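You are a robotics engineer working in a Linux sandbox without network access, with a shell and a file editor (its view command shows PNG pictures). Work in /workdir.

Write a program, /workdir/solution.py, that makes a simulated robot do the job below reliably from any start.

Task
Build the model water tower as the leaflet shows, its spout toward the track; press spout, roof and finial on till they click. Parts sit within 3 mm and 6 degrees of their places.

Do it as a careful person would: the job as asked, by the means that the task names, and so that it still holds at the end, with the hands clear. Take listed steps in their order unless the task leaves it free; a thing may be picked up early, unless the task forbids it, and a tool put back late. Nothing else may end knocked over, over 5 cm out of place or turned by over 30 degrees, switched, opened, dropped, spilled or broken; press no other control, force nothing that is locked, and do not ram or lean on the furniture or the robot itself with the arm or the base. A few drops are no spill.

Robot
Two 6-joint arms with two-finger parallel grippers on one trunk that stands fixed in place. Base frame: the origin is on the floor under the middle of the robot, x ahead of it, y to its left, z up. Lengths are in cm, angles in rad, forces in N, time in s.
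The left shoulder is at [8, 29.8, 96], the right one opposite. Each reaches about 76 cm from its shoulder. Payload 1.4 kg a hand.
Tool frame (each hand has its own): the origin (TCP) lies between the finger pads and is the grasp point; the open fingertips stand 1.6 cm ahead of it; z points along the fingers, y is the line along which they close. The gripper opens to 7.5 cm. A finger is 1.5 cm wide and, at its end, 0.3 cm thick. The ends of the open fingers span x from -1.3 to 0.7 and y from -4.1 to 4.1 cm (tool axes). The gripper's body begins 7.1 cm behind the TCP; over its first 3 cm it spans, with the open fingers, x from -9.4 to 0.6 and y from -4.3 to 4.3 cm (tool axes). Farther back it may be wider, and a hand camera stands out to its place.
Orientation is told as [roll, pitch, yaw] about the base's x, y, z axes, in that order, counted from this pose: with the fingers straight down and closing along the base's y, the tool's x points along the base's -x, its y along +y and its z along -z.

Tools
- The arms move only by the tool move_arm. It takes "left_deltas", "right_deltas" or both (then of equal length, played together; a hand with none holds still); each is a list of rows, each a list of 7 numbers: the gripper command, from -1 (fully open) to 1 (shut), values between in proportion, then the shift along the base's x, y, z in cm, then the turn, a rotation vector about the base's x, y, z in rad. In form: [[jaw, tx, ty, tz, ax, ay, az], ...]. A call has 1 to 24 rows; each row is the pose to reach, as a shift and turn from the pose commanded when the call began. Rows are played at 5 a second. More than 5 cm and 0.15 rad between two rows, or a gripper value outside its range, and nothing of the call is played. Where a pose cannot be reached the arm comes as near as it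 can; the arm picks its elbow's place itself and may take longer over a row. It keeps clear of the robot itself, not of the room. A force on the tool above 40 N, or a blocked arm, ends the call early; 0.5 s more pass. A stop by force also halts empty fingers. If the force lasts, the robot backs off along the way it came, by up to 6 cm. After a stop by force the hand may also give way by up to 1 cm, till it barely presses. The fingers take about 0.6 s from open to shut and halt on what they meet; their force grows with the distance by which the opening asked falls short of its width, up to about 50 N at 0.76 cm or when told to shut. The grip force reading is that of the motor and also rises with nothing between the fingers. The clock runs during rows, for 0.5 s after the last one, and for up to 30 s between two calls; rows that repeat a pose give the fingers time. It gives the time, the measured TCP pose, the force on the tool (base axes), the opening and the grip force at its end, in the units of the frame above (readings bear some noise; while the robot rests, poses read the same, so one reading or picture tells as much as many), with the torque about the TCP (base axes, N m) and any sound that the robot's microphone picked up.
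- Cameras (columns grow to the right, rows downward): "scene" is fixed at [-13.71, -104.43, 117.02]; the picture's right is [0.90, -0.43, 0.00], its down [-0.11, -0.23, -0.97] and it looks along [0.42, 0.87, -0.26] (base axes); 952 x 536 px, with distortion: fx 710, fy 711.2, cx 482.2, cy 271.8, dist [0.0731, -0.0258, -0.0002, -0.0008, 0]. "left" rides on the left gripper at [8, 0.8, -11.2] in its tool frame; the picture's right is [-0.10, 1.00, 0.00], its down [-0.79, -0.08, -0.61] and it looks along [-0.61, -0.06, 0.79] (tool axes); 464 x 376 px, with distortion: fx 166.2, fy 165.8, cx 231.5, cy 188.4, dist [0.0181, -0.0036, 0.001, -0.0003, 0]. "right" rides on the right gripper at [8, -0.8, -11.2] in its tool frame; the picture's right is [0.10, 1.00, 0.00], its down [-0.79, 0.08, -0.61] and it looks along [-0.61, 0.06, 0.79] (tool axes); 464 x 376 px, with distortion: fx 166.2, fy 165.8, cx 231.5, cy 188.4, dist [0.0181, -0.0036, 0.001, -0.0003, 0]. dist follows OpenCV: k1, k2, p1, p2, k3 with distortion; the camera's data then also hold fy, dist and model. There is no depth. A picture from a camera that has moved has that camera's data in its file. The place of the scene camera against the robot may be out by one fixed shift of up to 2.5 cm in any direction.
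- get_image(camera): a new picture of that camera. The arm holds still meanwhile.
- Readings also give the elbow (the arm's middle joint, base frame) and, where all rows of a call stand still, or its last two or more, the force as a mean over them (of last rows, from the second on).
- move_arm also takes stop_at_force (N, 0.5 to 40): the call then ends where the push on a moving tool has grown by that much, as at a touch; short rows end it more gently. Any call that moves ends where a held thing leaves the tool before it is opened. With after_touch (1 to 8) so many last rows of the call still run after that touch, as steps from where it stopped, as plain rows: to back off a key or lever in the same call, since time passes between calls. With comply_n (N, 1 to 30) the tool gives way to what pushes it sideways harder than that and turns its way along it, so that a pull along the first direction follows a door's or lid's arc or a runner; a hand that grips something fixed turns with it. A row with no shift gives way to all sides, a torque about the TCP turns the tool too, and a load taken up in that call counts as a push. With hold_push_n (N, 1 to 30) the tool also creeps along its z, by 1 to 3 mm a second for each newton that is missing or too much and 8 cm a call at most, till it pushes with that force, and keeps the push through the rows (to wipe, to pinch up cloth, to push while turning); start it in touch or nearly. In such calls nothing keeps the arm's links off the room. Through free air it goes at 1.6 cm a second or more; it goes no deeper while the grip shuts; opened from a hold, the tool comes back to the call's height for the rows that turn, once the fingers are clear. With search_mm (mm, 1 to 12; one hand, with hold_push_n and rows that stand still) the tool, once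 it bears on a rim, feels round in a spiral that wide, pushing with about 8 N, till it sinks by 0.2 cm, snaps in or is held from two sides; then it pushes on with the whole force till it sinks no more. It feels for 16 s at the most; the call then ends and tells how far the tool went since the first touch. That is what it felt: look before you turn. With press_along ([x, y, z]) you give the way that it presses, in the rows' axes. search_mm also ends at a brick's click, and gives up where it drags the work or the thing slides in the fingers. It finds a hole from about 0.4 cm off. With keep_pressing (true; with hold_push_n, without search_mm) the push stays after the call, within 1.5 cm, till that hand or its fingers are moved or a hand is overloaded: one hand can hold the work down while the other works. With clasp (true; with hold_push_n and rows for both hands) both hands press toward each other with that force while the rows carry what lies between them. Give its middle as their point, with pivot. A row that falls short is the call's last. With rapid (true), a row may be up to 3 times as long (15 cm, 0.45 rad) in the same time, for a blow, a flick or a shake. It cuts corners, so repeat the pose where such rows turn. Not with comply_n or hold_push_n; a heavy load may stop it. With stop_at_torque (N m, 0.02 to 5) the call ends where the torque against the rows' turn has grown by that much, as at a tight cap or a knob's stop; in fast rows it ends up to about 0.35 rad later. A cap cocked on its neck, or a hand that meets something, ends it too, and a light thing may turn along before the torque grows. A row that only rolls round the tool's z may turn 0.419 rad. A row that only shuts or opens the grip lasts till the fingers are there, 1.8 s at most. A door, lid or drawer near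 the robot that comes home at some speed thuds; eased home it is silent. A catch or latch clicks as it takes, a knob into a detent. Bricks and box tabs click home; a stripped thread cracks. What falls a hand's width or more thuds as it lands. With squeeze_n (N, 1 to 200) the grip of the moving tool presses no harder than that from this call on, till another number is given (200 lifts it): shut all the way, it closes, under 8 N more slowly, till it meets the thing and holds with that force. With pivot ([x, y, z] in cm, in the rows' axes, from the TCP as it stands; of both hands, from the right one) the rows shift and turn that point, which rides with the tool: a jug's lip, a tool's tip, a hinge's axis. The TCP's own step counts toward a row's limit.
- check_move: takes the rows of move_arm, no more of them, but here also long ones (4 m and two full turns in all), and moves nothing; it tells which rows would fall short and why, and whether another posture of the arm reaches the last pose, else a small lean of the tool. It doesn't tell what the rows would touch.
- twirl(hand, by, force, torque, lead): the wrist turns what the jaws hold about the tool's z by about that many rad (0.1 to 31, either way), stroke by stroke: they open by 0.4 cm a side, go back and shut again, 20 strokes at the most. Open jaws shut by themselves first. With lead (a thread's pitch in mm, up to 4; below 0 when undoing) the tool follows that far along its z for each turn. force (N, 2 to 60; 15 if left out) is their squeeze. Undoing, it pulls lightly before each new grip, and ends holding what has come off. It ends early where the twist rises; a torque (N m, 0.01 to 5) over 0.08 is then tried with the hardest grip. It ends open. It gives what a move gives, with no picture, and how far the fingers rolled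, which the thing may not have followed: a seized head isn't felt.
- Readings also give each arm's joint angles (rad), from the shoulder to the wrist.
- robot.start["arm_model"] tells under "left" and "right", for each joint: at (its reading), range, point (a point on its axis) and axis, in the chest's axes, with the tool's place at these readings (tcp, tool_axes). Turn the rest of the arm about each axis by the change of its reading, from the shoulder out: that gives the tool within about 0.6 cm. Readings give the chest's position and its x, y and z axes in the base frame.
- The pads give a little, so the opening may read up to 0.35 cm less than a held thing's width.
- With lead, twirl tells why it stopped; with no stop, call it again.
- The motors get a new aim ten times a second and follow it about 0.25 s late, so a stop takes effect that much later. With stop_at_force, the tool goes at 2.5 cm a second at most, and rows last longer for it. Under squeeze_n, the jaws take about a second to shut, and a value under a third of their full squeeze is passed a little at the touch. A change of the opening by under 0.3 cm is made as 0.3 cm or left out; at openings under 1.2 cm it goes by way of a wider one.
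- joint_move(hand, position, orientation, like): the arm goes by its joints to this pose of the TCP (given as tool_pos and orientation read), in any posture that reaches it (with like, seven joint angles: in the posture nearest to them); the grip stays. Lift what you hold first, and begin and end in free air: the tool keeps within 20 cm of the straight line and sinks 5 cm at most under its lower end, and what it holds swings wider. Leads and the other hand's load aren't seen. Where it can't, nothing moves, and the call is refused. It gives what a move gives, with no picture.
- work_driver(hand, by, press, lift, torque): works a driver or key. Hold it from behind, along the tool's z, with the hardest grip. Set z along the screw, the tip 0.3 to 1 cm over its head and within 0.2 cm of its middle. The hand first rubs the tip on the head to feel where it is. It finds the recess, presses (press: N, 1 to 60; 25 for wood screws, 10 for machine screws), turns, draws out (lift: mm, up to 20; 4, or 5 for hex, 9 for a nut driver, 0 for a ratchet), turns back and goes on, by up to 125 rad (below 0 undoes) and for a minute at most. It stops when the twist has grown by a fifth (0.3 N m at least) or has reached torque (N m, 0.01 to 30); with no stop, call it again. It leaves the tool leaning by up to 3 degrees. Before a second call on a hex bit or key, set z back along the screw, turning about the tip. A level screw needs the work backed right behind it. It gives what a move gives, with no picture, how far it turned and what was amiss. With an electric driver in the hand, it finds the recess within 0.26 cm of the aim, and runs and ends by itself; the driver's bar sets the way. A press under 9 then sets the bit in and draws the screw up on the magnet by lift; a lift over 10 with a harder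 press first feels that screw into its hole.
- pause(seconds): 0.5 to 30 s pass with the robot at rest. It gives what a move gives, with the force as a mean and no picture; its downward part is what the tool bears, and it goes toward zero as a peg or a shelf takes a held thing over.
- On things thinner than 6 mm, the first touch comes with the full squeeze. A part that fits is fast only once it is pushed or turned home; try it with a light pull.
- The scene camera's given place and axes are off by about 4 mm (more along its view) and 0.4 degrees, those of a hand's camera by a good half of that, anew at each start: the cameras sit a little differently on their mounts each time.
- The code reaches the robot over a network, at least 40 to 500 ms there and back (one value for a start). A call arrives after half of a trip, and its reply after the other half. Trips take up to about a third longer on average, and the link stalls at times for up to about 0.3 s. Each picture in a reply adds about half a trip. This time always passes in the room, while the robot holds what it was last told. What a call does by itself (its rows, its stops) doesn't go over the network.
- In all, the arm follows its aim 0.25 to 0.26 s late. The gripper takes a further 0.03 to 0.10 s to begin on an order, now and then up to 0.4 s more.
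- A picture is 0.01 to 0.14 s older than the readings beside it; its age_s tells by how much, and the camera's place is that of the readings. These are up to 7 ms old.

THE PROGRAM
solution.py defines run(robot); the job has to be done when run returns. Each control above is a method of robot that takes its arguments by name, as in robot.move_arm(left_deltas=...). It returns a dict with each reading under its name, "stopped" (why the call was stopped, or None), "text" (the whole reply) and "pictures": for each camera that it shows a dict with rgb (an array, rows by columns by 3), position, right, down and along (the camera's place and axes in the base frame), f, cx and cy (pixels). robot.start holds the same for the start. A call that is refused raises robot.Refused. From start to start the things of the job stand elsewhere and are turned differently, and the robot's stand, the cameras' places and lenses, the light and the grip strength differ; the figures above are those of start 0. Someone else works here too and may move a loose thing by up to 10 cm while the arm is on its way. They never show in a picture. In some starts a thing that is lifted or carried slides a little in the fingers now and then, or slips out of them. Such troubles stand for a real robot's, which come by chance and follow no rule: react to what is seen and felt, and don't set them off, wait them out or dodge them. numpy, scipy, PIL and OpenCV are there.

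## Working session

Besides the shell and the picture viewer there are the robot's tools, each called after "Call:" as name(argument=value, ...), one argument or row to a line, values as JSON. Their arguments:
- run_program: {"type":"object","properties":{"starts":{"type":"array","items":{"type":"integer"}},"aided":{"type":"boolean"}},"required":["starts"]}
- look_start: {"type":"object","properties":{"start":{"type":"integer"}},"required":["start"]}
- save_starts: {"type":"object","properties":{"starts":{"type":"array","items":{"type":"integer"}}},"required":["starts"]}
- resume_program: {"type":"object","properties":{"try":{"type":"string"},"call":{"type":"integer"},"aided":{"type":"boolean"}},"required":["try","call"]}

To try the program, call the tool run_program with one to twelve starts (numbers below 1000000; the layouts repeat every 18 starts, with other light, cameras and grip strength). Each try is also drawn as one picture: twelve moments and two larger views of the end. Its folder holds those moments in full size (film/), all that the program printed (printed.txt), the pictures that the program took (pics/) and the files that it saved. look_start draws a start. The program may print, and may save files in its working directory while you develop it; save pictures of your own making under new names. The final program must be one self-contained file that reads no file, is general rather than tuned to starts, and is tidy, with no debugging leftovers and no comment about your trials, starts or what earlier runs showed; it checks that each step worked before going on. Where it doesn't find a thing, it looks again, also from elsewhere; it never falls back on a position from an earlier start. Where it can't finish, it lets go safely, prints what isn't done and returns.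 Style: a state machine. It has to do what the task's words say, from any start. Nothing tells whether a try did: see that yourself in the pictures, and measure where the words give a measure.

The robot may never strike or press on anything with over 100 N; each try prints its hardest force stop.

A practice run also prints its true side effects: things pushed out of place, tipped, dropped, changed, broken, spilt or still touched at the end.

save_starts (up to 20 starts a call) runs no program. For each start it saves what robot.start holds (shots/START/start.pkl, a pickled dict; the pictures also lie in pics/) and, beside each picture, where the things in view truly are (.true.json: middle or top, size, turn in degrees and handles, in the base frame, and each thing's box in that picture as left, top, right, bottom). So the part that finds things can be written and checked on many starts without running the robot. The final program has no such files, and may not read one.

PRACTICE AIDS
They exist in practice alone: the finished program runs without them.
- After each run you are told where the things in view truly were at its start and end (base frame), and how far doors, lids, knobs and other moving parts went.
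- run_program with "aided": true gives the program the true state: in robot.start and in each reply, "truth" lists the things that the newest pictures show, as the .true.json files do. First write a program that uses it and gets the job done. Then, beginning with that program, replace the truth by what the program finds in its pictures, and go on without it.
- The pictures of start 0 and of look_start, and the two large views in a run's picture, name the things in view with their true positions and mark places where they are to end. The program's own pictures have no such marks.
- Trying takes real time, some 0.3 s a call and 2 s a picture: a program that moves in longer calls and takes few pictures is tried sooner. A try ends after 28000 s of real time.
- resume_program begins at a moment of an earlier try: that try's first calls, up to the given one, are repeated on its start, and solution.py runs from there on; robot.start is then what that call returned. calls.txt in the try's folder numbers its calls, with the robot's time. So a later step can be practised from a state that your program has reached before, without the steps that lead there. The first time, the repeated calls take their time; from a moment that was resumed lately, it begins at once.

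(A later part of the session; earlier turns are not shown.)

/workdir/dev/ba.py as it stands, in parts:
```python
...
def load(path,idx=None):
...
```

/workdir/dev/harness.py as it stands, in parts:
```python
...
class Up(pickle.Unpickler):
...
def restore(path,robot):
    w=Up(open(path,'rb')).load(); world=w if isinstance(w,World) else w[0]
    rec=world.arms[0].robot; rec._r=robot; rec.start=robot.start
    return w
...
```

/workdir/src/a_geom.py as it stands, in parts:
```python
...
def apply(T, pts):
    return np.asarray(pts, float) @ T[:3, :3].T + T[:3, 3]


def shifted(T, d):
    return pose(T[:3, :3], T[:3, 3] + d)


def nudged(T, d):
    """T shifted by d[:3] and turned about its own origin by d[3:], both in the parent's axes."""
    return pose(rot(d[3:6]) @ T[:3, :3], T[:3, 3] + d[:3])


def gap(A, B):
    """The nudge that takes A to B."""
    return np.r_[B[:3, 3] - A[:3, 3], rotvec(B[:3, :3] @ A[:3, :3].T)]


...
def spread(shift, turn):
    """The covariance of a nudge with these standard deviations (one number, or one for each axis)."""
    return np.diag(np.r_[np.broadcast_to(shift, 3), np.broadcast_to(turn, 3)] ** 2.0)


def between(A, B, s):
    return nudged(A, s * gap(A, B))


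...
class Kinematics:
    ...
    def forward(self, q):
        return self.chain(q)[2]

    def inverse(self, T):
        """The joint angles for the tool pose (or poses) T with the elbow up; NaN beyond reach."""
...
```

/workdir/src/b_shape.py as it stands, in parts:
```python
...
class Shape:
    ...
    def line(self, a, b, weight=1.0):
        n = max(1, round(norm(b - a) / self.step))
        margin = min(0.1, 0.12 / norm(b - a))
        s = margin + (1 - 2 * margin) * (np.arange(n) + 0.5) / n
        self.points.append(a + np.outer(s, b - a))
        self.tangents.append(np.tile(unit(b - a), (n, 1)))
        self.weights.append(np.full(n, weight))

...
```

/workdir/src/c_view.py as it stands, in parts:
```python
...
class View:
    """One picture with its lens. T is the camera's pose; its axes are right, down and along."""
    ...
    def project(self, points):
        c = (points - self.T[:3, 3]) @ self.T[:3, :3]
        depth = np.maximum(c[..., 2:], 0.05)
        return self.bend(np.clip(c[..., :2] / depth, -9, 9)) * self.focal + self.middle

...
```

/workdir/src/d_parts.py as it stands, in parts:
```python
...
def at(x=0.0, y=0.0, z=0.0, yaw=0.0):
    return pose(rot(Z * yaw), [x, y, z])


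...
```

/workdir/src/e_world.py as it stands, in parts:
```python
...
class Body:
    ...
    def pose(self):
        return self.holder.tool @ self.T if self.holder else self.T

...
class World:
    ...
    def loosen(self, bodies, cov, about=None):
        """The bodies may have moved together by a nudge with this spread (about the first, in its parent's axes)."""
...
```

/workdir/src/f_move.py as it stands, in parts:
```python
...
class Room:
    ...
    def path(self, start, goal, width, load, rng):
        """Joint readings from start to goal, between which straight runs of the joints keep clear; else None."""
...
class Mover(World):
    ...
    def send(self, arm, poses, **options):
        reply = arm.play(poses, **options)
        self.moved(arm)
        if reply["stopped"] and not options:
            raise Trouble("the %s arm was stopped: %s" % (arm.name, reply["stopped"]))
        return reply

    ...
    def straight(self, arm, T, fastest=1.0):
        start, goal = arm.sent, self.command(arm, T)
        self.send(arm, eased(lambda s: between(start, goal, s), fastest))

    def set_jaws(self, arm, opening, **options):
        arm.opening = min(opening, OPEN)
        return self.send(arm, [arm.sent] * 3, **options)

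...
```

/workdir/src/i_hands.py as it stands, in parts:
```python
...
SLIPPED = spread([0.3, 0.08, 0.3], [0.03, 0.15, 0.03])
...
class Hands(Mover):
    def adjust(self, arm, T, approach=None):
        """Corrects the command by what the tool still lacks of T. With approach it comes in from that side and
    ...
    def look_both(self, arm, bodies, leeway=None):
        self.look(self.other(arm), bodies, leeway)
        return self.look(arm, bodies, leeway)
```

```bash
cd /workdir; cat > dev/t16.py <<'E'
import sys,pickle; sys.path.insert(0,'/workdir/src')
from a_geom import *
np.set_printoptions(precision=1,suppress=True,linewidth=220,sign=' ')
log=pickle.load(open(sys.argv[1],'rb')); q0=log[-1]['cmd']
for e in log:
    H=e['H']; I=e['info']; d=gap(e['F'],e['T'])
    e['A']=H.T@I@H; e['b']=H.T@I@d
m=np.mean([np.linalg.solve(e['A'],e['b']) for e in log],0)
for e in log:
    j=e['tag']; P=np.eye(6)/.0004**2; P[j,j]=1
    p=np.linalg.solve(e['A']+P,e['b']-e['A']@m)
    print(j,'cmd %5.1f read1 %5.1f read %5.1f play %5.1f'%tuple(1000*np.array([(e['cmd']-q0)[j],(e['q1']-q0)[j],(e['q']-q0)[j],p[j]])),'| read-cmd',(e['q']-e['cmd'])*1000,'play',np.linalg.solve(e['A']+np.eye(6)/.003**2,e['b']-e['A']@m)*1000,e['f'])
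E
python dev/t16.py runs/010_start4/hyst.pkl; tail -3 runs/010_start4/printed.txt
```

```text
0 cmd   6.0 read1   5.7 read   5.2 play  -2.9 | read-cmd [-0.8 -3.3  4.9 -4.5  1.8  3.6] play [-2.2 -1.5  1.2 -0.1  0.9  0. ] [-0.4 -0.1  0.3]
0 cmd   4.5 read1   3.4 read   3.6 play  -1.2 | read-cmd [-0.9 -3.3  4.8 -4.6  1.8  3.3] play [-0.8 -1.3  1.1 -0.1  0.5 -0.2] [-1.4 -1.   0.2]
0 cmd   3.0 read1   1.7 read   2.4 play  -0.1 | read-cmd [-0.6 -3.3  4.8 -4.6  1.8  3.2] play [ 0.3 -1.4  0.9  0.1  0.5  0.1] [-1.  -1.8 -0.8]
0 cmd   1.5 read1   0.7 read   1.0 play   1.2 | read-cmd [-0.5 -3.2  4.7 -4.7  1.6  2.5] play [ 1.4 -1.2  0.8  0.2  0.1  0.1] [-1.3 -0.9  0.7]
0 cmd   0.0 read1  -0.2 read   0.3 play   1.9 | read-cmd [ 0.3 -3.   4.3 -4.7  1.6  2.2] play [ 2.  -1.4  1.1  0.1  0.1  0. ] [-2.  -0.8 -0.2]
0 cmd  -1.5 read1  -1.2 read  -1.0 play   2.8 | read-cmd [ 0.5 -2.9  4.  -4.7  1.6  1.3] play [ 2.7 -1.2  0.8  0.2 -0.3  0.2] [-1.2 -1.6 -0.3]
0 cmd  -3.0 read1  -2.5 read  -3.3 play   2.5 | read-cmd [-0.3 -2.9  4.  -4.9  1.6 -1.5] play [ 2.  -0.1 -0.7  1.  -0.7 -0. ] [-2.5 -1.1 -0.4]
0 cmd  -4.5 read1  -5.5 read  -5.0 play   1.9 | read-cmd [-0.5 -4.   5.8 -5.3  1.6 -3. ] play [ 1.6  0.4 -0.7  0.7 -0.3 -0.9] [ 0.2  0.2 -0.3]
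0 cmd  -6.0 read1  -6.3 read  -5.9 play   1.7 | read-cmd [ 0.1 -3.6  5.6 -5.5  1.6 -3.6] play [ 1.2  0.3 -0.9  1.1 -0.7 -0.9] [-0.9 -0.3  0.7]
0 cmd  -4.5 read1  -6.3 read  -5.9 play   1.6 | read-cmd [-1.4 -3.6  5.6 -5.5  1.6 -3.6] play [ 1.2  0.4 -1.3  1.4 -0.6 -0.9] [-1.   0.2  0.5]
0 cmd  -3.0 read1  -3.9 read  -3.5 play  -0.7 | read-cmd [-0.5 -3.2  5.1 -5.3  1.6 -3.3] play [-0.8  0.  -0.8  1.2 -0.  -0.6] [-0.9 -0.4  0.1]
0 cmd  -1.5 read1  -2.2 read  -1.7 play  -2.4 | read-cmd [-0.2 -3.2  4.7 -4.7  1.6 -2.7] play [-2.  -0.1 -0.5  0.6  0.7 -0.4] [-0.4 -0.8  0. ]
0 cmd   0.0 read1  -2.2 read  -1.7 play  -2.4 | read-cmd [-1.7 -3.2  4.8 -4.7  1.5 -2.7] play [-2.   0.4 -0.9  0.8  0.6 -0.4] [-1.4 -1.3  1.5]
0 cmd   1.5 read1  -0.7 read   0.0 play  -3.5 | read-cmd [-1.5 -3.1  4.6 -4.7  1.6 -1.2] play [-3.3  0.1 -0.8  0.9  0.4 -0.8] [-1.  -0.4  0.1]
0 cmd   3.0 read1   1.1 read   1.1 play  -3.2 | read-cmd [-1.9 -2.8  4.  -4.6  1.4 -0.2] play [-3.1  0.1 -0.4  0.7  0.3 -0.5] [-1.2 -1.  -0.4]
0 cmd   4.5 read1   1.1 read   1.4 play  -3.3 | read-cmd [-3.1 -2.7  3.7 -4.6  1.4 -0. ] play [-2.9 -0.1 -0.2  0.6  0.7 -0.4] [-1.4 -2.2 -0.7]
0 cmd   6.0 read1   2.5 read   2.4 play  -1.9 | read-cmd [-3.6 -1.7  2.4 -3.9  1.4  0.7] play [ 4.5 -3.9  6.1 -5.   9.8  4. ] [-1.4 -0.5  0.7]
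0 cmd   0.0 read1  -1.7 read  -1.6 play   1.5 | read-cmd [-1.6 -3.8  6.  -4.6  1.3  0.3] play [ 1.2 -0.   0.  -0.3 -0.3 -0.5] [-1.  -0.3  0.2]
0 cmd   0.0 read1  -1.6 read  -1.8 play   1.6 | read-cmd [-1.8 -3.6  5.7 -4.6  1.3  0.2] play [ 1.6 -0.3  0.3 -0.2  0.1 -0.2] [-1.  -0.3  0.2]
1 cmd   6.0 read1   8.1 read   8.3 play   0.3 | read-cmd [-1.1  2.3 -4.   5.4  2.   0.5] play [ 0.2  0.8 -0.7  0.3 -1.3  0.1] [-2.  -0.5  1.4]
1 cmd   4.5 read1   7.0 read   8.7 play  -0.0 | read-cmd [-1.   4.2 -4.1  5.2  2.   0.9] play [ 0.4  0.   0.1 -0.1 -0.9 -0.2] [ 0.2 -0.2  0.8]
1 cmd   3.0 read1   8.5 read   8.6 play   0.2 | read-cmd [-1.3  5.6 -4.8  7.   2.   0.8] play [ 0.9  0.7 -0.7  0.9 -0.5  0.1] [ 0.2  0.  -1.2]
1 cmd   1.5 read1   4.8 read   4.7 play   0.5 | read-cmd [-2.3  3.2 -1.6  3.9 -1.4  0.7] play [ 1.2  0.4  0.2 -0.2 -0.7 -0.6] [ 1.5  1.1 -1. ]
1 cmd   0.0 read1   4.5 read   4.7 play   0.8 | read-cmd [-3.9  4.7 -2.2  4.4 -1.4 -0.6] play [ 1.7  1.  -0.4  0.2 -0.  -0.2] [-0.1  0.  -1.7]
1 cmd  -1.5 read1   4.7 read   4.3 play   1.0 | read-cmd [-4.   5.8 -2.2  4.5 -1.4 -0.6] play [ 1.8  1.  -0.2 -0.1  0.2  0.1] [-0.7  0.2 -1.2]
1 cmd  -3.0 read1  -6.5 read  -5.0 play   0.2 | read-cmd [ 0.4 -2.   2.6 -0.6 -0.3  1.5] play [-2.   0.7 -0.6  0.4 -0.1 -0.4] [-1.7 -1.5 -0.1]
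1 cmd  -4.5 read1  -5.9 read  -4.2 play  -0.3 | read-cmd [-2.5  0.3 -0.8  1.1 -0.5  0. ] play [ 0.1  0.8 -1.5  1.6 -1.1 -0.2] [-2.1  0.1 -0.5]
1 cmd  -6.0 read1  -5.7 read  -4.2 play  -0.4 | read-cmd [-2.3  1.8 -1.   1.  -0.4  0.3] play [-0.1  0.7 -1.5  1.6 -1.  -0.2] [-0.7 -0.7 -0.5]
1 cmd  -4.5 read1  -5.7 read  -4.2 play  -0.5 | read-cmd [-2.3  0.3 -1.   1.  -0.5  0.2] play [ 0.   0.5 -1.5  1.6 -0.8 -0.2] [-0.8 -1.2  0. ]
1 cmd  -3.0 read1  -5.7 read  -4.5 play  -0.1 | read-cmd [-2.3 -1.5 -1.1  1.3 -0.4  0.3] play [-0.1  1.1 -1.7  1.4 -1.  -0.2] [-0.8  0.   0.1]
1 cmd  -1.5 read1  -5.7 read  -6.0 play   3.4 | read-cmd [-1.8 -4.5  5.5 -0.9 -0.4  0.5] play [ 7.6 -1.   5.  -6.1 10.1  5. ] [ 1.3  0.9 -0.5]
1 cmd   0.0 read1  -6.0 read  -6.0 play   1.0 | read-cmd [-1.8 -6.   5.5 -0.8 -0.4  0.5] play [ 0.3  0.5  0.6 -1.  -0.   0.4] [ 0.7  1.2  0.3]
1 cmd   1.5 read1  -6.1 read  -5.9 play   0.8 | read-cmd [-1.8 -7.4  5.4 -0.7 -0.4  0.5] play [-0.2  0.6  0.4 -0.7 -0.7 -0.2] [ 1.2  1.2  0.1]
1 cmd   3.0 read1  -5.2 read  -3.7 play  -0.1 | read-cmd [ 0.4 -6.7  7.2 -5.7 -0.2  2. ] play [-1.5 -0.6  1.  -0.3  0.2 -0.2] [ 1.3  0.2  0. ]
1 cmd   4.5 read1   6.8 read   7.7 play  -0.6 | read-cmd [-0.1  3.2 -3.5  4.7 -0.3  1.5] play [-1.6  0.1 -0.9  0.4 -0.4 -0.3] [-1.4 -1.4  0.1]
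1 cmd   6.0 read1   7.1 read   7.9 play  -0.6 | read-cmd [-0.2  1.9 -3.9  4.8 -0.3  1.4] play [-1.5  0.4 -1.4  0.8 -0.4 -0.2] [-2.5 -1.2 -0.2]
1 cmd   0.0 read1  -2.4 read  -0.0 play  -0.4 | read-cmd [ 0.1 -0.   3.1 -2.3 -0.2  1.5] play [-1.2 -0.7  0.5 -0.2  0.   0.8] [ 0.3  0.6  0.9]
1 cmd   0.0 read1  -0.0 read   0.0 play  -0.4 | read-cmd [ 0.3  0.   3.  -2.4 -0.3  1.7] play [-1.8 -0.1 -0.1  0.5 -0.8  0. ] [ 0.3  0.6  0.9]
2 cmd   6.0 read1   9.3 read  10.6 play   0.5 | read-cmd [ 0.8 -3.3  4.6 -4.4 -0.4  2.3] play [-0.5 -2.5  3.5 -2.7  1.2  0.1] [ 1.8  0.6  0.3]
2 cmd   4.5 read1   9.7 read  10.5 play   0.5 | read-cmd [ 0.8 -3.6  6.  -4.2 -0.3  2.4] play [-0.6 -1.7  2.8 -2.2  0.8 -0. ] [ 0.1 -0.1  0.2]
2 cmd   3.0 read1   8.2 read   7.0 play   0.5 | read-cmd [-1.8 -2.8  4.  -2.3 -0.6  1.2] play [ 0.8 -1.4  2.2 -1.5 -0.3 -0.3] [-1.  -0.6 -0.8]
2 cmd   1.5 read1   5.4 read   3.8 play   0.1 | read-cmd [ 0.5 -1.2  2.3 -2.2 -0.4  1.7] play [-1.5 -0.5  0.1  0.6 -0.4  0. ] [-1.7  0.4 -0.1]
2 cmd  -0.0 read1   1.3 read  -0.5 play   0.0 | read-cmd [-1.6  1.2 -0.5 -0.8 -0.5  1.2] play [ 0.5  0.7 -1.   1.  -0.3  0.5] [-1.5 -1.   0.4]
2 cmd  -1.5 read1  -2.4 read  -3.6 play   0.1 | read-cmd [-1.   1.5 -2.1  2.6 -0.3  1.3] play [-0.1  0.9 -1.4  1.6 -0.3  0.5] [-3.  -2.   0.5]
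2 cmd  -3.0 read1  -5.9 read  -5.9 play  -0.8 | read-cmd [-2.5  3.3 -2.9  1.9 -0.7  0.9] play [ 0.3  1.3 -2.4  1.4 -1.1 -0.9] [-2.3 -1.4  0.1]
2 cmd  -4.5 read1  -9.0 read -10.6 play  -0.7 | read-cmd [-1.8  2.8 -6.1  7.6 -0.6  1. ] play [-0.   1.7 -1.9  0.5 -0.7 -1. ] [-1.5 -1.  -0.4]
2 cmd  -6.0 read1 -11.9 read -12.6 play  -0.1 | read-cmd [-1.3  3.6 -6.6  7.  -0.5  1.6] play [-0.7  1.8 -1.7  0.9 -0.8 -1.4] [-1.8 -0.6 -1.3]
2 cmd  -4.5 read1 -12.2 read -12.7 play  -0.5 | read-cmd [-1.4  3.9 -8.2  7.5 -0.5  1.1] play [-0.6  1.6 -1.7  0.6 -0.8 -0.9] [-0.7 -0.2 -0.2]
2 cmd  -3.0 read1  -5.4 read  -7.6 play   0.1 | read-cmd [-1.5  2.8 -4.6  6.8 -0.2  0.6] play [-0.2  1.7 -1.5  1.1 -1.  -0.2] [ 2.   0.8  0.5]
2 cmd  -1.5 read1   0.2 read  -1.8 play   0.3 | read-cmd [-1.1  1.6 -0.3  3.6 -0.2  1.1] play [ 0.   1.  -0.5  0.3 -0.3 -0.1] [ 2.3  1.6 -0.2]
2 cmd  -0.0 read1   0.2 read  -1.8 play   0.3 | read-cmd [-1.1  1.6 -1.8  3.6 -0.2  1.1] play [-0.5  1.2 -0.6  0.4 -0.9 -0.2] [ 1.5  0.5 -0.5]
2 cmd   1.5 read1   4.9 read   2.5 play   0.7 | read-cmd [-1.6  1.1  1.   0.2 -0.5  0.7] play [ 0.3 -1.   1.4 -0.3 -0.4 -0.2] [ 1.6  2.  -0.6]
2 cmd   3.0 read1   3.4 read   2.7 play   0.3 | read-cmd [-1.3  1.5 -0.3  0.3 -0.5  0.8] play [ 0.2 -1.5  1.3 -0.3 -0.4 -0.2] [ 0.5  0.   0.5]
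2 cmd   4.5 read1   7.6 read   6.7 play   0.6 | read-cmd [ 0.4  0.2  2.2 -0.2 -0.4  1.3] play [ 0.3 -2.1  3.2 -2.4  1.5  0.4] [ 1.4  0.9 -0.7]
2 cmd   6.0 read1   8.0 read   6.9 play   0.2 | read-cmd [ 0.1  0.6  0.9 -0.3 -0.4  1.1] play [ 0.1 -2.7  3.4 -2.6  0.9  0.4] [ 0.5 -0.1 -0.4]
2 cmd   0.0 read1  -4.8 read  -4.2 play  -0.6 | read-cmd [-0.4  3.3 -4.2  5.4 -0.4  0.8] play [-1.   0.3 -0.9  0.3 -0.7  0.3] [-2.1 -2.2  0.3]
2 cmd   0.0 read1  -4.2 read  -4.8 play  -0.6 | read-cmd [-0.3  3.6 -4.8  5.5 -0.4  0.8] play [-0.4  0.4 -1.3  0.7  0.1  0.7] [-2.1 -2.2  0.3]
3 cmd  12.0 read1   4.4 read   6.2 play   0.8 | read-cmd [-1.  -4.2  7.2 -5.8 -0.6  1.4] play [ 0.8 -1.8  3.5 -2.3  0.3 -0.5] [ 2.9  1.6 -0.7]
3 cmd   9.0 read1   5.1 read   6.4 play   1.0 | read-cmd [-0.9 -2.8  4.6 -2.6 -0.6  1.6] play [ 1.  -2.6  3.7 -2.3  0.8 -0.5] [-1.1 -1.9  0.1]
3 cmd   6.0 read1   5.9 read   5.6 play   0.8 | read-cmd [-1.  -1.   1.8 -0.4 -0.3  1.3] play [ 0.5 -2.8  3.2 -2.  -0.2 -0.5] [-2.5 -2.  -0.4]
3 cmd   3.0 read1   4.9 read   6.2 play  -0.1 | read-cmd [-1.6  2.2 -3.2  3.2 -0.3  0.8] play [ 0.2 -0.1 -0.8  0.6 -0.8  0.4] [-2.3 -1.8 -0.3]
3 cmd   0.0 read1   5.2 read   6.1 play  -0.1 | read-cmd [-1.6  2.2 -3.2  6.1 -0.4  0.8] play [ 0.4 -0.  -1.1  0.8 -0.6  0.2] [-1.8 -2.2  0.1]
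3 cmd  -3.0 read1  -1.0 read  -0.8 play  -0.1 | read-cmd [-0.4  1.3 -1.9  2.2 -0.2  1.9] play [-0.9  1.2 -1.7  1.3 -0.8 -0.5] [-2.2 -2.6  0.6]
3 cmd  -6.0 read1  -3.0 read   0.1 play  -0.6 | read-cmd [-0.   4.3 -6.1  6.1 -0.1  2.1] play [-1.8  1.5 -2.5  1.4 -1.3 -1.4] [-3.  -3.1  0.5]
3 cmd  -9.0 read1  -2.3 read  -0.1 play  -0.8 | read-cmd [ 0.3  4.2 -7.1  8.9 -0.4  1.8] play [-1.3  1.2 -2.   0.9 -0.1 -0.3] [-2.5 -0.9 -0.1]
3 cmd -12.0 read1 -15.2 read -14.3 play  -0.6 | read-cmd [ 0.  -1.3  4.1 -2.3 -0.6  1.4] play [-0.7  1.  -1.8  1.   0.4  0.5] [-1.2 -1.3  0.2]
3 cmd  -9.0 read1 -15.4 read -14.2 play  -0.5 | read-cmd [-0.1 -1.6  3.8 -5.2 -0.4  1.3] play [-0.6  1.5 -1.6  1.   0.1  0.4] [ 0.5 -0.8 -1.3]
3 cmd  -6.0 read1 -15.7 read -15.6 play   0.2 | read-cmd [-1.2 -3.7  7.7 -9.6 -0.2  1.7] play [ 0.9  0.2 -0.4  0.6  0.2  0.4] [ 2.6  2.  -1.9]
3 cmd  -3.0 read1  -2.9 read   0.2 play  -0.8 | read-cmd [-0.8  3.3 -1.9  3.2 -0.5  1.6] play [ 0.3  1.7 -1.   0.2  0.4  0.3] [ 1.   1.  -1.2]
3 cmd   0.0 read1  -2.2 read   0.1 play  -0.5 | read-cmd [-0.9  3.4 -2.3  0.1 -0.5  1.5] play [ 0.   1.7 -1.2  0.5 -0.2 -0. ] [ 0.1  0.  -0.9]
3 cmd   3.0 read1  -2.5 read  -0.0 play  -0.5 | read-cmd [-1.  -2.1  4.  -3.  -0.3  1.2] play [ 0.2  0.2  1.1 -1.5 -0.5 -0.3] [ 2.1  1.4 -0.4]
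3 cmd   6.0 read1  -2.5 read  -0.0 play  -0.4 | read-cmd [-1.  -2.1  4.  -6.  -0.3  1.2] play [ 0.1  0.4  0.8 -1.1 -0.6 -0.1] [ 2.2  1.8 -1.3]
3 cmd   9.0 read1  12.2 read  12.5 play  -0.4 | read-cmd [-1.6  5.6 -5.4  3.5 -0.5  0.1] play [-0.   1.1 -1.6  1.  -1.1  0.1] [-1.5 -1.8  0.3]
3 cmd  12.0 read1   7.9 read  13.2 play  -2.3 | read-cmd [-0.4  3.3 -0.8  1.2 -0.5  1.8] play [ 7.6 -1.9  6.3 -6.9 10.6  4.1] [ 2.1  1.8 -0.3]
3 cmd   0.0 read1   2.5 read   3.8 play   0.0 | read-cmd [-1.7  3.3 -2.1  3.8 -0.3  1. ] play [ 0.2  0.3 -0.6  0.5 -1.1 -0.2] [ 0.6  0.3  0. ]
3 cmd   0.0 read1   3.8 read   3.9 play   0.1 | read-cmd [-1.7  3.3 -2.2  3.9 -0.3  1. ] play [ 0.5 -0.1 -0.   0.1 -0.6 -0.1] [ 0.6  0.3  0. ]
4 cmd  12.0 read1  12.6 read  11.9 play   0.1 | read-cmd [ 0.4  4.8 -4.3  3.3 -0.1  0.5] play [-1.4  0.7 -1.3  1.2 -1.1 -0.1] [-3.8 -2.3 -0.2]
4 cmd   9.0 read1  11.1 read  11.1 play   0.9 | read-cmd [ 0.4  4.3 -3.9  3.3  2.1  0.6] play [-1.5  1.  -1.3  0.9 -0.6 -0.3] [-0.2 -0.1  0.8]
4 cmd   6.0 read1  11.1 read  11.2 play   0.9 | read-cmd [ 0.4  4.4 -4.   3.4  5.2  0.6] play [-1.5  0.7 -0.9  0.5 -0.7 -0.4] [-1.3 -0.4 -0.2]
4 cmd   3.0 read1   7.8 read   7.4 play   1.8 | read-cmd [ 1.  -1.5  2.3  0.2  4.4  0.9] play [-2.   1.   0.1 -0.5 -0.1 -0.1] [ 1.5 -0.2 -1.4]
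4 cmd   0.0 read1   7.8 read   7.4 play   1.6 | read-cmd [ 0.7 -1.6  2.5  0.1  7.4  0.6] play [-1.5  0.8  0.2 -0.6  0.1 -0.1] [ 2.2  1.6 -0.8]
4 cmd  -3.0 read1  -0.9 read  -1.8 play  -0.3 | read-cmd [-1.3 -0.5  2.1 -0.1  1.2  0.5] play [ 0.1  0.5 -0.4  0.6 -0.4 -0.3] [ 0.2  0.   0.3]
4 cmd  -6.0 read1  -0.9 read  -1.8 play  -0.2 | read-cmd [-1.2 -0.5  2.1 -0.1  4.2  0.4] play [ 0.6 -0.5  0.8 -0.2  0.3 -0. ] [ 0.6  1.4  0.4]
4 cmd  -9.0 read1  -1.5 read  -1.8 play   1.8 | read-cmd [ 1.  -0.3  2.6 -0.2  7.2  1.1] play [-1.5 -1.3  1.7 -0.6  0.4 -0.1] [ 0.8  1.2  0.2]
4 cmd -12.0 read1 -10.7 read -11.6 play  -0.2 | read-cmd [-1.6 -0.9  1.8  0.1  0.4 -0.5] play [ 0.4 -0.2  0.1 -0.1 -0.  -0.4] [-0.4 -1.1 -1.8]
4 cmd  -9.0 read1 -10.7 read -11.1 play  -0.7 | read-cmd [-1.5 -0.7  1.7  0.4 -2.1 -0.5] play [ 0.4 -0.3  0.3 -0.2 -0.3  0. ] [ 0.9 -0.5 -0.1]
4 cmd  -6.0 read1 -10.7 read -11.0 play  -0.7 | read-cmd [-1.5 -0.7  1.6  0.4 -5.  -0.5] play [ 0.5 -1.   1.4 -1.3 -0.3 -0.3] [ 0.2  0.4  0.1]
4 cmd  -3.0 read1   0.4 read  -0.1 play   2.4 | read-cmd [ 3.5  0.9  0.1  0.4  2.9  4.7] play [-2.7 -0.7 -0.6  0.8 -0.1 -0.4] [ 1.2 -0.4  0.1]
4 cmd   0.0 read1   0.3 read  -0.3 play  -1.6 | read-cmd [-0.4  0.9 -0.4  0.6 -0.3  2.2] play [ 0.4 -0.2 -0.1  0.2 -1.   0.4] [-1.6 -0.5 -1.3]
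4 cmd   3.0 read1   0.3 read  -0.3 play  -1.5 | read-cmd [-0.4  0.8 -0.4  0.6 -3.3  2.2] play [ 0.5 -0.7  0.2 -0.  -0.7  0.6] [-0.6 -0.4 -0.1]
4 cmd   6.0 read1   0.1 read  -0.1 play  -3.1 | read-cmd [-2.4  0.5 -0.3  0.9 -6.1  1.3] play [ 2.   0.9 -1.4  0.7 -1.4 -0.5] [-2.4 -0.5  0.5]
4 cmd   9.0 read1   9.0 read  10.0 play   0.5 | read-cmd [ 1.4 -0.3  1.3  0.8  1.   4. ] play [-1.1  0.9 -1.   0.1 -0.5 -0.1] [-3.7 -2.  -0.5]
4 cmd  12.0 read1   9.8 read  10.0 play   0.3 | read-cmd [ 1.4 -0.4  1.4  0.7 -2.   4. ] play [-1.4  1.  -1.2  0.2 -1.1 -0.2] [-1.5 -0.7 -0.6]
4 cmd   0.0 read1  -0.6 read  -0.3 play  -0.5 | read-cmd [-0.6  1.1 -0.4  1.2 -0.3  3.8] play [ 1.   0.1 -0.4  0.7  0.3 -0.1] [ 0.1 -0.2  0. ]
4 cmd   0.0 read1  -0.3 read  -0.2 play  -0.8 | read-cmd [-0.8  1.1 -0.2  1.3 -0.2  3.6] play [ 1.1  0.3 -0.4  0.6  0.1 -0.3] [ 0.1 -0.2  0. ]
5 cmd  20.0 read1  16.6 read  17.6 play   0.0 | read-cmd [ 0.   1.9 -0.9  0.9  0.7 -2.4] play [-0.1  0.2 -1.   1.  -1.1 -0.5] [ 2.7  1.3 -0.2]
5 cmd  15.0 read1  17.1 read  17.2 play   0.4 | read-cmd [ 0.5  2.2 -1.3  0.9  0.4  2.2] play [-0.8  0.  -0.7  1.1 -1.  -0.3] [-0.7 -0.2  0.3]
5 cmd  10.0 read1  11.1 read  11.3 play  -0.1 | read-cmd [ 1.5  1.3 -0.9  1.3  0.1  1.3] play [-1.1  0.3 -0.5  0.3  0.1 -0.2] [-0.1 -1.1  0. ]
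5 cmd   5.0 read1  11.1 read  11.3 play   0.1 | read-cmd [ 1.5  1.4 -0.9  1.4  0.2  6.3] play [-0.8  0.2 -0.4  0.3  0.4  0.2] [-0.1  0.2 -1. ]
5 cmd   0.0 read1   3.3 read   4.1 play  -0.4 | read-cmd [ 0.7  1.3  1.8  1.1  0.2  4.1] play [ 0.  -0.8  1.3 -1.3  0.2 -0.3] [ 1.7  1.  -0.1]
5 cmd  -5.0 read1  -1.9 read  -3.4 play   0.8 | read-cmd [-0.9  1.8  0.6  2.7  0.1  1.6] play [ 0.8 -0.8  1.  -0.8 -0.7  0.5] [-2.8 -1.1  0.2]
5 cmd -10.0 read1  -8.1 read  -7.9 play   0.2 | read-cmd [ 0.9  1.5 -0.2  5.   0.4  2.1] play [-0.1 -0.6  1.5 -1.2  0.1  0.2] [-1.1  0.  -2.1]
5 cmd -15.0 read1  -8.2 read  -7.9 play  -0.0 | read-cmd [ 0.9  1.4 -0.1  4.8  0.4  7.1] play [ 0.2 -1.1  2.  -1.6  0.5  0.3] [-1.  -0.1 -1.6]
5 cmd -20.0 read1 -14.6 read -15.7 play   0.3 | read-cmd [-0.5  2.8 -2.6  5.   0.1  4.3] play [ 0.6  0.  -0.2  0.1 -0.2  0.2] [-2.5 -0.2  0.2]
5 cmd -15.0 read1 -14.8 read -15.7 play   0.1 | read-cmd [-0.5  2.7 -2.6  4.9  0.1 -0.7] play [ 0.4  0.3 -0.4  0.  -0.4 -0.1] [-1.8 -0.3  0.5]
5 cmd -10.0 read1 -14.8 read -15.7 play  -0.1 | read-cmd [-0.5  2.7 -2.5  4.9  0.1 -5.7] play [ 0.6  0.1 -0.3 -0.1 -0.1 -0.1] [-1.1 -0.7  0.3]
5 cmd  -5.0 read1  -9.3 read  -9.5 play   0.6 | read-cmd [-0.9  2.5 -2.4  5.1  0.7 -4.5] play [ 0.9  0.7 -0.9  0.2 -0.6  0.3] [ 0.2 -0.6  0.7]
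5 cmd   0.0 read1  -3.2 read  -3.0 play   0.1 | read-cmd [ 0.4  5.1 -4.7  5.2  0.8 -3. ] play [-0.2 -0.7 -0.2  0.8 -0.6 -0.2] [ 0.8  0.7  0.5]
5 cmd   5.0 read1   3.3 read   2.9 play  -0.0 | read-cmd [ 0.2  3.8 -3.1  4.3  0.6 -2.1] play [-0.2  0.5 -1.5  1.3 -0.8 -0.5] [-0.1 -0.3  0.3]
5 cmd  10.0 read1   3.4 read   3.0 play  -0.0 | read-cmd [ 0.2  4.1 -2.9  4.   0.7 -7. ] play [ 0.1 -0.1 -1.1  1.2 -0.5 -0.2] [-0.8 -0.3  0.2]
5 cmd  15.0 read1  11.5 read  10.1 play  -0.0 | read-cmd [ 1.2  4.7 -4.3  4.7  0.4 -4.9] play [-1.3  0.2 -1.6  0.7 -0.6 -0.6] [-1.1 -0.9 -0.1]
5 cmd  20.0 read1  16.6 read  15.9 play  -0.3 | read-cmd [ 1.1  5.1 -5.5  5.4  0.4 -4.1] play [-1.4  0.2 -0.9  0.5 -0.9 -1. ] [ 1.3  0.2  0.8]
5 cmd   0.0 read1   4.4 read   4.7 play  -0.1 | read-cmd [ 0.5  4.8 -2.6  4.6 -0.1  4.7] play [-0.1 -0.5  0.2  0.2  0.2  0.1] [ 0.7  0.6  0.8]
5 cmd   0.0 read1   4.7 read   4.8 play  -0.1 | read-cmd [ 0.5  4.8 -2.6  4.6 -0.   4.8] play [-0.1 -0.  -0.3  0.9  0.1  0.1] [ 0.7  0.6  0.8]
dict_keys(['stopped', 'text', 'taken', 'truth', 'pictures']) [ 23.34 -13.62  92.6 ] [-0.309  0.951 -0.013]
```

```bash
cd /workdir; cat > dev/t17.py <<'E'
import sys,pickle; sys.path.insert(0,'/workdir/dev')
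from harness import *
np.set_printoptions(precision=2,suppress=True,linewidth=220,sign=' ')
log=pickle.load(open(sys.argv[1],'rb'))
w,r=Up(open('/workdir/runs/007_start4/ck0031.pkl','rb')).load(); k=r[0].arm.kin
E=[]
for e in log:
    C=k.forward(e['cmd']); a=gap(C,k.forward(e['q1'])); b=gap(C,k.forward(e['q']))
    E.append(np.r_[a[:3]*10,a[3:]*1000,b[:3]*10,b[3:]*1000])
E=np.array(E); print(E[:45]); print(E.mean(0),E.std(0),(E[:,:6]-E[:,6:]).std(0))
E
python dev/t17.py runs/010_start4/hyst.pkl
```

```text
[[ 0.17 -0.33 -0.01  0.06 -4.98 -6.76  0.03 -0.47 -0.07  0.43 -3.37 -4.45]
 [ 0.19 -0.35 -0.01  2.   -4.53 -5.08  0.09 -0.48 -0.06  0.53 -3.4  -4.31]
 [ 0.2  -0.46  0.19  1.99 -4.53 -4.58  0.04 -0.39 -0.05  0.56 -3.49 -3.9 ]
 [ 0.21 -0.27  0.19  1.99 -4.53 -3.08  0.08 -0.35 -0.04  0.71 -3.58 -3.16]
 [ 0.13 -0.08  0.19  1.98 -4.54 -3.58  0.02 -0.08 -0.03  0.81 -3.67 -2.06]
 [-0.15 -0.09 -0.01  1.98 -4.54 -2.08  0.06 -0.03 -0.02  0.76 -3.8  -0.87]
 [-0.24 -0.31  0.09  1.   -4.76 -0.67  0.29 -0.31  0.    0.68 -4.1   1.04]
 [ 0.28 -0.62  0.19  1.   -4.76  0.83 -0.01 -0.67 -0.02  0.39 -3.89  2.35]
 [ 0.1  -0.53  0.09  1.   -4.76  2.33 -0.1  -0.51 -0.14  0.32 -3.76  3.59]
 [ 0.38 -0.92  0.09  1.   -4.75  0.83  0.19 -0.9  -0.13  0.33 -3.79  2.08]
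 [ 0.26 -0.61  0.09  1.01 -4.75  1.33  0.12 -0.61 -0.14  0.33 -3.77  2.66]
 [ 0.15 -0.59  0.09  1.01 -4.75  0.83  0.04 -0.51 -0.06  0.25 -3.51  2.31]
 [ 0.43 -0.98  0.09  1.02 -4.75 -0.67  0.33 -0.89 -0.06  0.3  -3.55  0.84]
 [ 0.51 -0.87  0.09  1.02 -4.75 -2.17  0.31 -0.75 -0.05  0.4  -3.6  -0.45]
 [ 0.6  -0.66 -0.11  1.02 -4.75 -3.67  0.5  -0.69 -0.03  0.76 -3.67 -1.78]
 [ 0.89 -1.05 -0.11  1.03 -4.75 -5.17  0.79 -0.96 -0.03  0.81 -3.7  -3.23]
 [ 0.77 -0.93  0.09  2.   -4.53 -6.58  1.04 -0.93 -0.05  0.7  -3.46 -4.41]
 [ 0.03 -0.78 -0.11  0.57 -2.8  -3.67 -0.08 -0.93 -0.12  0.3  -2.74 -1.99]
 [-0.08 -0.93 -0.12  0.3  -2.74 -1.99  0.04 -0.93 -0.11  0.36 -2.88 -2.07]
 [ 0.22 -0.31  0.09 -4.09  0.67 -2.14  0.29 -0.61  0.17 -3.68  1.99 -1.75]
 [ 0.15 -0.53 -0.06 -2.99  2.35 -1.99  0.12 -0.65 -0.38 -4.58  3.21 -1.98]
 [-0.13 -0.75 -0.41 -6.22  5.1  -2.14 -0.14 -0.94 -0.62 -5.97  5.35 -2.16]
 [-0.2  -0.47 -0.46 -1.54  4.52 -3.75 -0.36 -0.81 -0.54 -1.9   5.35 -2.91]
 [-0.27 -0.78 -0.81 -2.38  5.76 -3.75 -0.11 -1.36 -0.89 -2.78  6.47 -3.22]
 [-0.14 -1.2  -1.26 -3.23  7.   -3.75 -0.26 -1.46 -1.21 -3.46  7.48 -3.26]
 [-0.81 -0.62 -0.31  0.07 -1.08 -1.59 -0.6  -0.1   0.08  0.34  0.21 -1.05]
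 [ 0.32 -0.33  0.34  1.39 -0.38 -3.41  0.46 -0.58  0.11  0.13  0.66 -2.52]
 [ 0.25 -0.45 -0.12  0.55  0.86 -3.41  0.3  -0.59 -0.33 -0.65  1.77 -2.52]
 [ 0.42 -0.23  0.44  1.39 -0.38 -3.41  0.47 -0.47  0.13  0.23  0.5  -2.5 ]
 [ 0.59 -0.12  0.89  2.24 -1.62 -3.41  0.65 -0.35  0.69  1.13 -0.84 -2.52]
 [-0.64 -1.    0.04  0.48 -0.37 -3.59 -0.74 -1.08  0.29  0.35  0.34 -2.29]
 [-0.57 -0.88  0.49  1.32 -1.61 -3.59 -0.57 -0.97  0.74  1.11 -0.87 -2.28]
 [-0.4  -0.87  0.94  2.16 -2.85 -3.59 -0.41 -0.85  1.18  1.94 -2.   -2.29]
 [-0.33 -0.15  0.59  3.45 -6.04 -1.58 -0.46 -0.03  0.52  3.24 -4.11 -1.57]
 [-0.05 -0.13 -0.16 -1.05  2.79 -1.83 -0.25 -0.06 -0.17 -2.12  3.82 -1.59]
 [ 0.22 -0.01  0.29 -0.2   1.55 -1.84  0.02  0.06  0.28 -1.23  2.55 -1.56]
 [-0.47 -0.08 -0.51  2.29 -1.39 -1.5  -0.57 -0.22 -0.64 -0.11  0.79 -1.33]
 [-0.57 -0.22 -0.64 -0.11  0.79 -1.33 -0.55 -0.11 -0.62  0.03  0.63 -1.38]
 [ 0.01  0.5   0.03  2.84 -2.89 -2.67 -0.38  0.25  0.02  2.3  -2.33 -1.46]
 [-0.46  0.08 -0.35  2.   -1.65 -2.67 -0.82 -0.07 -0.14  1.45 -1.3  -1.5 ]
 [-0.23 -0.34  0.06  1.6  -2.36 -3.67 -0.21 -0.65  0.03  1.19 -0.53 -2.96]
 [-0.5   0.14 -0.12  1.72 -0.9  -2.59 -0.28  0.15 -0.12  1.09 -0.64 -1.17]
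 [ 0.23 -0.08 -0.31  1.1  -0.63 -3.59  0.44 -0.16 -0.26  0.62  0.16 -2.76]
 [ 0.06 -0.2  -0.09  0.04  1.58 -3.59  0.11 -0.2  -0.01 -0.76  1.9  -2.32]
 [ 0.69 -0.52 -0.28 -0.59  1.85 -3.59  0.55 -0.4  -0.39 -0.65  2.27 -3.28]]
[-0.06 -0.34 -0.19 -0.39  0.18 -2.41 -0.14 -0.37 -0.19 -0.99  1.02 -1.48] [ 0.42  0.4   0.35  2.25  3.27  2.25  0.43  0.41  0.34  2.19  3.04  2.26] [ 0.17  0.2   0.19  0.61  0.63  0.65]
```

```bash
cd /workdir; cat > solution.py <<'E'
import sys; sys.path.insert(0,'/workdir/dev')
from harness import *
def run(robot):
    w,r=restore('/workdir/runs/007_start4/ck0031.pkl',robot); rec=w.arms[0].robot
    F=w.bodies[0]; b=w.bodies[4]; arm=r[0].arm
    w.set_jaws(arm,0,squeeze_n=200); print(arm.width)
    tw=r[1].twin@inv(r[0].twin)
    tool=lambda h,dx=0,dy=0: F.pose@at(dx,dy,h)@tw@inv(b.T)
    rel=lambda: gap(np.eye(4),inv(F.pose)@b.pose@inv(tw))
    w.straight(arm,tool(0.8)); w.look_both(arm,[b],SLIPPED)
    w.adjust(arm,tool(0.3),Z*.3); w.look_both(arm,[b],SLIPPED)
    hover=arm.sent
    for k in range(24):
        hover=nudged(hover,0.6*gap(arm.tool,tool(.25)))
        aside=arm.kin.forward(arm.kin.inverse(shifted(hover,Z*.25))+[.007,0,0,0,0,0])
        if k: w.send(arm,[shifted(arm.sent,Z*.7),shifted(hover,Z*.25),aside,aside,shifted(hover,Z*.25),shifted(hover,Z*.1),hover,hover]); w.loosen([b],spread(.02,.006))
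        else: w.send(arm,[hover])
        w.look_both(arm,[b],SLIPPED)
        e=rel(); keep=arm.tool.copy(); r0=arm.read.copy(); z0=arm.read[2,3]-e[2]; out=[]
        for over in (0.15,0.4,0.8):
            s=shifted(hover,-Z*(e[2]+over)); w.send(arm,[between(arm.sent,s,.5),s]); sunk=z0-arm.read[2,3]
            out.append('%.2f(%.0f)'%(sunk,arm.force[2]))
            if over==.15: dr=F.T[:3,:3].T@gap(r0,arm.read)[:3]
            if sunk>.3: break
        print('PECK',k,'IN ' if sunk>.3 else 'out',e,'drift',dr[:2],*out)
        arm.tool=keep
E
```

```text
(no output)
```

Call:
resume_program(
  try="007_start4",
  call=31,
  aided=true,
)

```text
start 4: the program ran to its end; ended at 212 s after 144 calls; force stops 0; side effects: tower frost is still touched; picture: runs/011_start4/film.png
truly, at the start (base frame, cm): water tower footing middle [31.5, -9.4, 73.0], turned -167.0 degrees; frost casing middle [43.3, -34.7, 76.1], turned -96.0 degrees; trestle bent middle [32.4, -28.9, 76.6], turned -88.0 degrees; trestle bent middle [42.4, -28.4, 76.6], turned -88.0 degrees; tank platform middle [41.0, 25.0, 73.7], turned -25.0 degrees; water tank middle [49.3, 25.1, 74.8], turned 83.0 degrees; tower ladder middle [42.8, -38.4, 79.2], turned -88.0 degrees; water spout middle [47.2, 15.8, 73.2], turned -86.0 degrees; tank roof middle [30.8, 4.9, 74.2], turned 4.0 degrees; roof finial middle [31.7, 24.3, 73.2], turned 54.0 degrees; tank parts rack middle [41.2, 13.8, 72.8], turned -98.0 degrees; trestle parts rack middle [37.6, -33.1, 72.8], turned -88.0 degrees; water tower leaflet middle [69.0, -7.2, 85.3], turned -86.0 degrees
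truly, at the end (base frame, cm): water tower footing middle [31.4, -9.6, 73.0], turned -170.0 degrees; frost casing middle [31.7, -11.3, 76.9], turned -172.0 degrees; trestle bent middle [32.4, -28.9, 76.6], turned -88.0 degrees; trestle bent middle [42.4, -28.4, 76.6], turned -88.0 degrees; tank platform middle [41.0, 25.0, 73.7], turned -25.0 degrees; water tank middle [49.3, 25.1, 74.8], turned 83.0 degrees; tower ladder middle [42.8, -38.4, 79.2], turned -88.0 degrees; water spout middle [47.2, 15.8, 73.2], turned -86.0 degrees; tank roof middle [30.8, 4.9, 74.2], turned 4.0 degrees; roof finial middle [31.7, 24.3, 73.2], turned 54.0 degrees; tank parts rack middle [41.2, 13.8, 72.8], turned -98.0 degrees; trestle parts rack middle [37.6, -33.1, 72.8], turned -88.0 degrees; water tower leaflet middle [69.0, -7.2, 85.3], turned -86.0 degrees
 0.235 -0.     0.     0.005] drift [-0.01   0.049] -0.04(4) 0.17(4) 0.61(1)
   #106 look l frost casing[ok m0.55 n52 s1]
   #107 look r frost casing[ok m0.56 n56 s4]
PECK 11 IN  [ 0.     0.014  0.225 -0.001 -0.001  0.004] drift [ 0.044 -0.009] -0.01(4) 0.06(9) 0.68(3)
   #112 look l frost casing[ok m0.56 n52 s0]
   #113 look r frost casing[ok m0.59 n55 s2]
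PECK 12 IN  [-0.047 -0.025  0.255 -0.     0.001 -0.001] drift [0.095 0.028] 0.00(6) 0.22(4) 0.62(3)
   #118 look l frost casing[ok m0.56 n52 s1]
   #119 look r frost casing[ok m0.58 n55 s2]
PECK 13 IN  [-0.067  0.034  0.24   0.002  0.005 -0.01 ] drift [0.067 0.074] -0.01(3) 0.22(4) 0.67(4)
   #124 look l frost casing[ok m0.53 n52 s1]
   #125 look r frost casing[ok m0.60 n55 s2]
PECK 14 IN  [-0.029  0.018  0.285  0.001 -0.     0.001] drift [0.022 0.049] 0.17(0) 0.38(2)
   #129 look l frost casing[ok m0.53 n53 s2]
   #130 look r frost casing[ok m0.57 n56 s4]
PECK 15 IN  [ 0.033  0.047  0.246 -0.    -0.003  0.005] drift [-0.013  0.001] 0.07(2) 0.36(1)
   #134 look l frost casing[ok m0.53 n52 s1]
   #135 look r frost casing[ok m0.61 n56 s3]
PECK 16 IN  [-0.001  0.056  0.287  0.001  0.     0.003] drift [-0.03  -0.003] 0.14(2) 0.39(0)
   #139 look l frost casing[ok m0.54 n52 s1]
   #140 look r frost casing[ok m0.57 n55 s3]
PECK 17 IN  [ 0.003 -0.052  0.211  0.001 -0.001 -0.003] drift [0.007 0.034] 0.00(4) 0.27(3) 0.69(5)
   #145 look l frost casing[ok m0.54 n52 s0]
   #146 look r frost casing[ok m0.59 n55 s1]
PECK 18 IN  [-0.024 -0.014  0.312  0.004  0.001 -0.   ] drift [0.018 0.07 ] 0.05(4) 0.36(2)
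   #150 look l frost casing[ok m0.54 n52 s2]
   #151 look r frost casing[ok m0.56 n56 s4]
PECK 19 IN  [ 0.04   0.049  0.213  0.005 -0.     0.003] drift [-0.042 -0.016] 0.01(4) 0.41(0)
   #155 look l frost casing[ok m0.57 n52 s0]
   #156 look r frost casing[ok m0.59 n55 s1]
PECK 20 IN  [-0.044 -0.025  0.282 -0.001  0.004 -0.005] drift [0.037 0.048] 0.02(5) 0.26(2) 0.69(5)
   #161 look l frost casing[ok m0.56 n52 s1]
   #162 look r frost casing[ok m0.60 n55 s2]
PECK 21 IN  [-0.043  0.027  0.227 -0.001  0.003 -0.004] drift [0.023 0.039] 0.07(2) 0.35(1)
   #166 look l frost casing[ok m0.53 n52 s1]
   #167 look r frost casing[ok m0.56 n55 s3]
PECK 22 IN  [-0.014  0.022  0.194 -0.002  0.    -0.004] drift [0.018 0.03 ] 0.09(2) 0.29(2) 0.69(4)
   #172 look l frost casing[ok m0.55 n52 s1]
   #173 look r frost casing[ok m0.60 n55 s1]
PECK 23 IN  [-0.052 -0.031  0.263 -0.    -0.001 -0.001] drift [0.065 0.059] 0.10(2) 0.39(2)
```

```bash
cd /workdir; grep -v 'look ' runs/011_start4/printed.txt
```

```text
1.9
PECK 0 IN  [ 0.037 -0.083  0.317 -0.003  0.001  0.007] drift [-0.016 -0.002] 0.03(5) 0.12(10) 0.56(5)
PECK 1 IN  [ 0.021 -0.074  0.351 -0.003 -0.002  0.014] drift [ 0.041 -0.025] 0.04(5) 0.09(10) 0.54(6)
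PECK 2 out [ 0.009 -0.01   0.269  0.001 -0.004  0.   ] drift [0.02  0.055] 0.05(6) 0.09(10) 0.16(18)
PECK 3 IN  [-0.083  0.03   0.296  0.006  0.004  0.004] drift [ 0.11  -0.005] 0.06(7) 0.11(11) 0.73(5)
PECK 4 IN  [ 0.033  0.058  0.218 -0.    -0.002  0.006] drift [-0.002 -0.026] -0.03(4) 0.05(9) 0.64(3)
PECK 5 IN  [-0.053 -0.033  0.325 -0.     0.003 -0.008] drift [ 0.06  -0.015] -0.04(6) 0.05(10) 0.59(4)
PECK 6 IN  [-0.119 -0.052  0.305  0.    -0.001  0.012] drift [0.112 0.052] 0.15(2) 0.30(4) 0.75(6)
PECK 7 IN  [ 0.102 -0.026  0.146  0.002 -0.008  0.009] drift [0.001 0.057] -0.00(4) 0.18(6) 0.58(4)
PECK 8 IN  [-0.067  0.033  0.23   0.003  0.004 -0.003] drift [0.063 0.014] -0.03(4) 0.06(10) 0.68(2)
PECK 9 IN  [0.014 0.034 0.246 0.    0.002 0.004] drift [-0.013  0.042] -0.00(3) 0.25(4) 0.73(4)
PECK 10 IN  [ 0.035 -0.046  0.235 -0.     0.     0.005] drift [-0.01   0.049] -0.04(4) 0.17(4) 0.61(1)
PECK 11 IN  [ 0.     0.014  0.225 -0.001 -0.001  0.004] drift [ 0.044 -0.009] -0.01(4) 0.06(9) 0.68(3)
PECK 12 IN  [-0.047 -0.025  0.255 -0.     0.001 -0.001] drift [0.095 0.028] 0.00(6) 0.22(4) 0.62(3)
PECK 13 IN  [-0.067  0.034  0.24   0.002  0.005 -0.01 ] drift [0.067 0.074] -0.01(3) 0.22(4) 0.67(4)
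PECK 14 IN  [-0.029  0.018  0.285  0.001 -0.     0.001] drift [0.022 0.049] 0.17(0) 0.38(2)
PECK 15 IN  [ 0.033  0.047  0.246 -0.    -0.003  0.005] drift [-0.013  0.001] 0.07(2) 0.36(1)
PECK 16 IN  [-0.001  0.056  0.287  0.001  0.     0.003] drift [-0.03  -0.003] 0.14(2) 0.39(0)
PECK 17 IN  [ 0.003 -0.052  0.211  0.001 -0.001 -0.003] drift [0.007 0.034] 0.00(4) 0.27(3) 0.69(5)
PECK 18 IN  [-0.024 -0.014  0.312  0.004  0.001 -0.   ] drift [0.018 0.07 ] 0.05(4) 0.36(2)
PECK 19 IN  [ 0.04   0.049  0.213  0.005 -0.     0.003] drift [-0.042 -0.016] 0.01(4) 0.41(0)
PECK 20 IN  [-0.044 -0.025  0.282 -0.001  0.004 -0.005] drift [0.037 0.048] 0.02(5) 0.26(2) 0.69(5)
PECK 21 IN  [-0.043  0.027  0.227 -0.001  0.003 -0.004] drift [0.023 0.039] 0.07(2) 0.35(1)
PECK 22 IN  [-0.014  0.022  0.194 -0.002  0.    -0.004] drift [0.018 0.03 ] 0.09(2) 0.29(2) 0.69(4)
PECK 23 IN  [-0.052 -0.031  0.263 -0.    -0.001 -0.001] drift [0.065 0.059] 0.10(2) 0.39(2)
```

```bash
cd /workdir; cat > dev/vw.py <<'E'
"""load logged views"""
import sys,pickle,glob; sys.path.insert(0,'/workdir/dev')
from harness import *
def load(run):
    f=open(sorted(glob.glob('/workdir/runs/%03d_*'%run))[0]+'/views.pkl','rb'); out={}
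    while True:
        try: e=pickle.load(f); out[e['n']]=e
        except EOFError: return out
def mk(e):
    fo,mi,di=e['lens']; T=e['T']
    v=View(dict(rgb=e['rgb'],f=fo[0],fy=fo[1],cx=mi[0]+.45,cy=mi[1]+.45,dist=di,right=T[:3,0],down=T[:3,1],along=T[:3,2],position=T[:3,3])); return v
def face(v,T,xs,zs,y=0,res=40):
    """the picture as seen in the plane y of frame T"""
    g=np.stack(np.meshgrid(np.arange(*xs,1/res),[y],np.arange(zs[1],zs[0],-1/res),indexing='ij'),-1)[:,0].transpose(1,0,2)
    return cv2.remap(v.rgb,v.project(apply(T,g)).astype(np.float32),None,cv2.INTER_CUBIC).clip(0,255).astype(np.uint8)
E
cat > dev/t18.py <<'E'
from vw import *
V=load(7); ims=[]
for n in (10,12,14,17,19,21,24):
    e=V[n]; v=mk(e); T=V[24]['poses'][12]; eye=apply(inv(T),v.T[:3,3]); print(n,eye)
    im=face(v,T,(-2,2),(-.5,13.5),0,64)
    for z in range(0,14): cv2.line(im,(0,int((13.5-z)*64)),(20,int((13.5-z)*64)),(255,0,0),1)
    for x in (-.75,.75): cv2.line(im,(int((x+2)*64),0),(int((x+2)*64),30),(255,0,0),1)
    ims.append(im)
cv2.imwrite('/workdir/m.png',np.hstack(ims)[...,::-1])
E
cd dev; python t18.py
```

```text
10 [-13.785 -13.645  29.464]
12 [-15.493 -12.209  29.135]
14 [-11.136 -13.193  29.201]
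17 [ 5.455 -0.925 20.016]
19 [ 5.173 -0.885 17.857]
21 [ 5.044 -0.626 16.478]
24 [ 5.046 -0.615 18.8  ]
```

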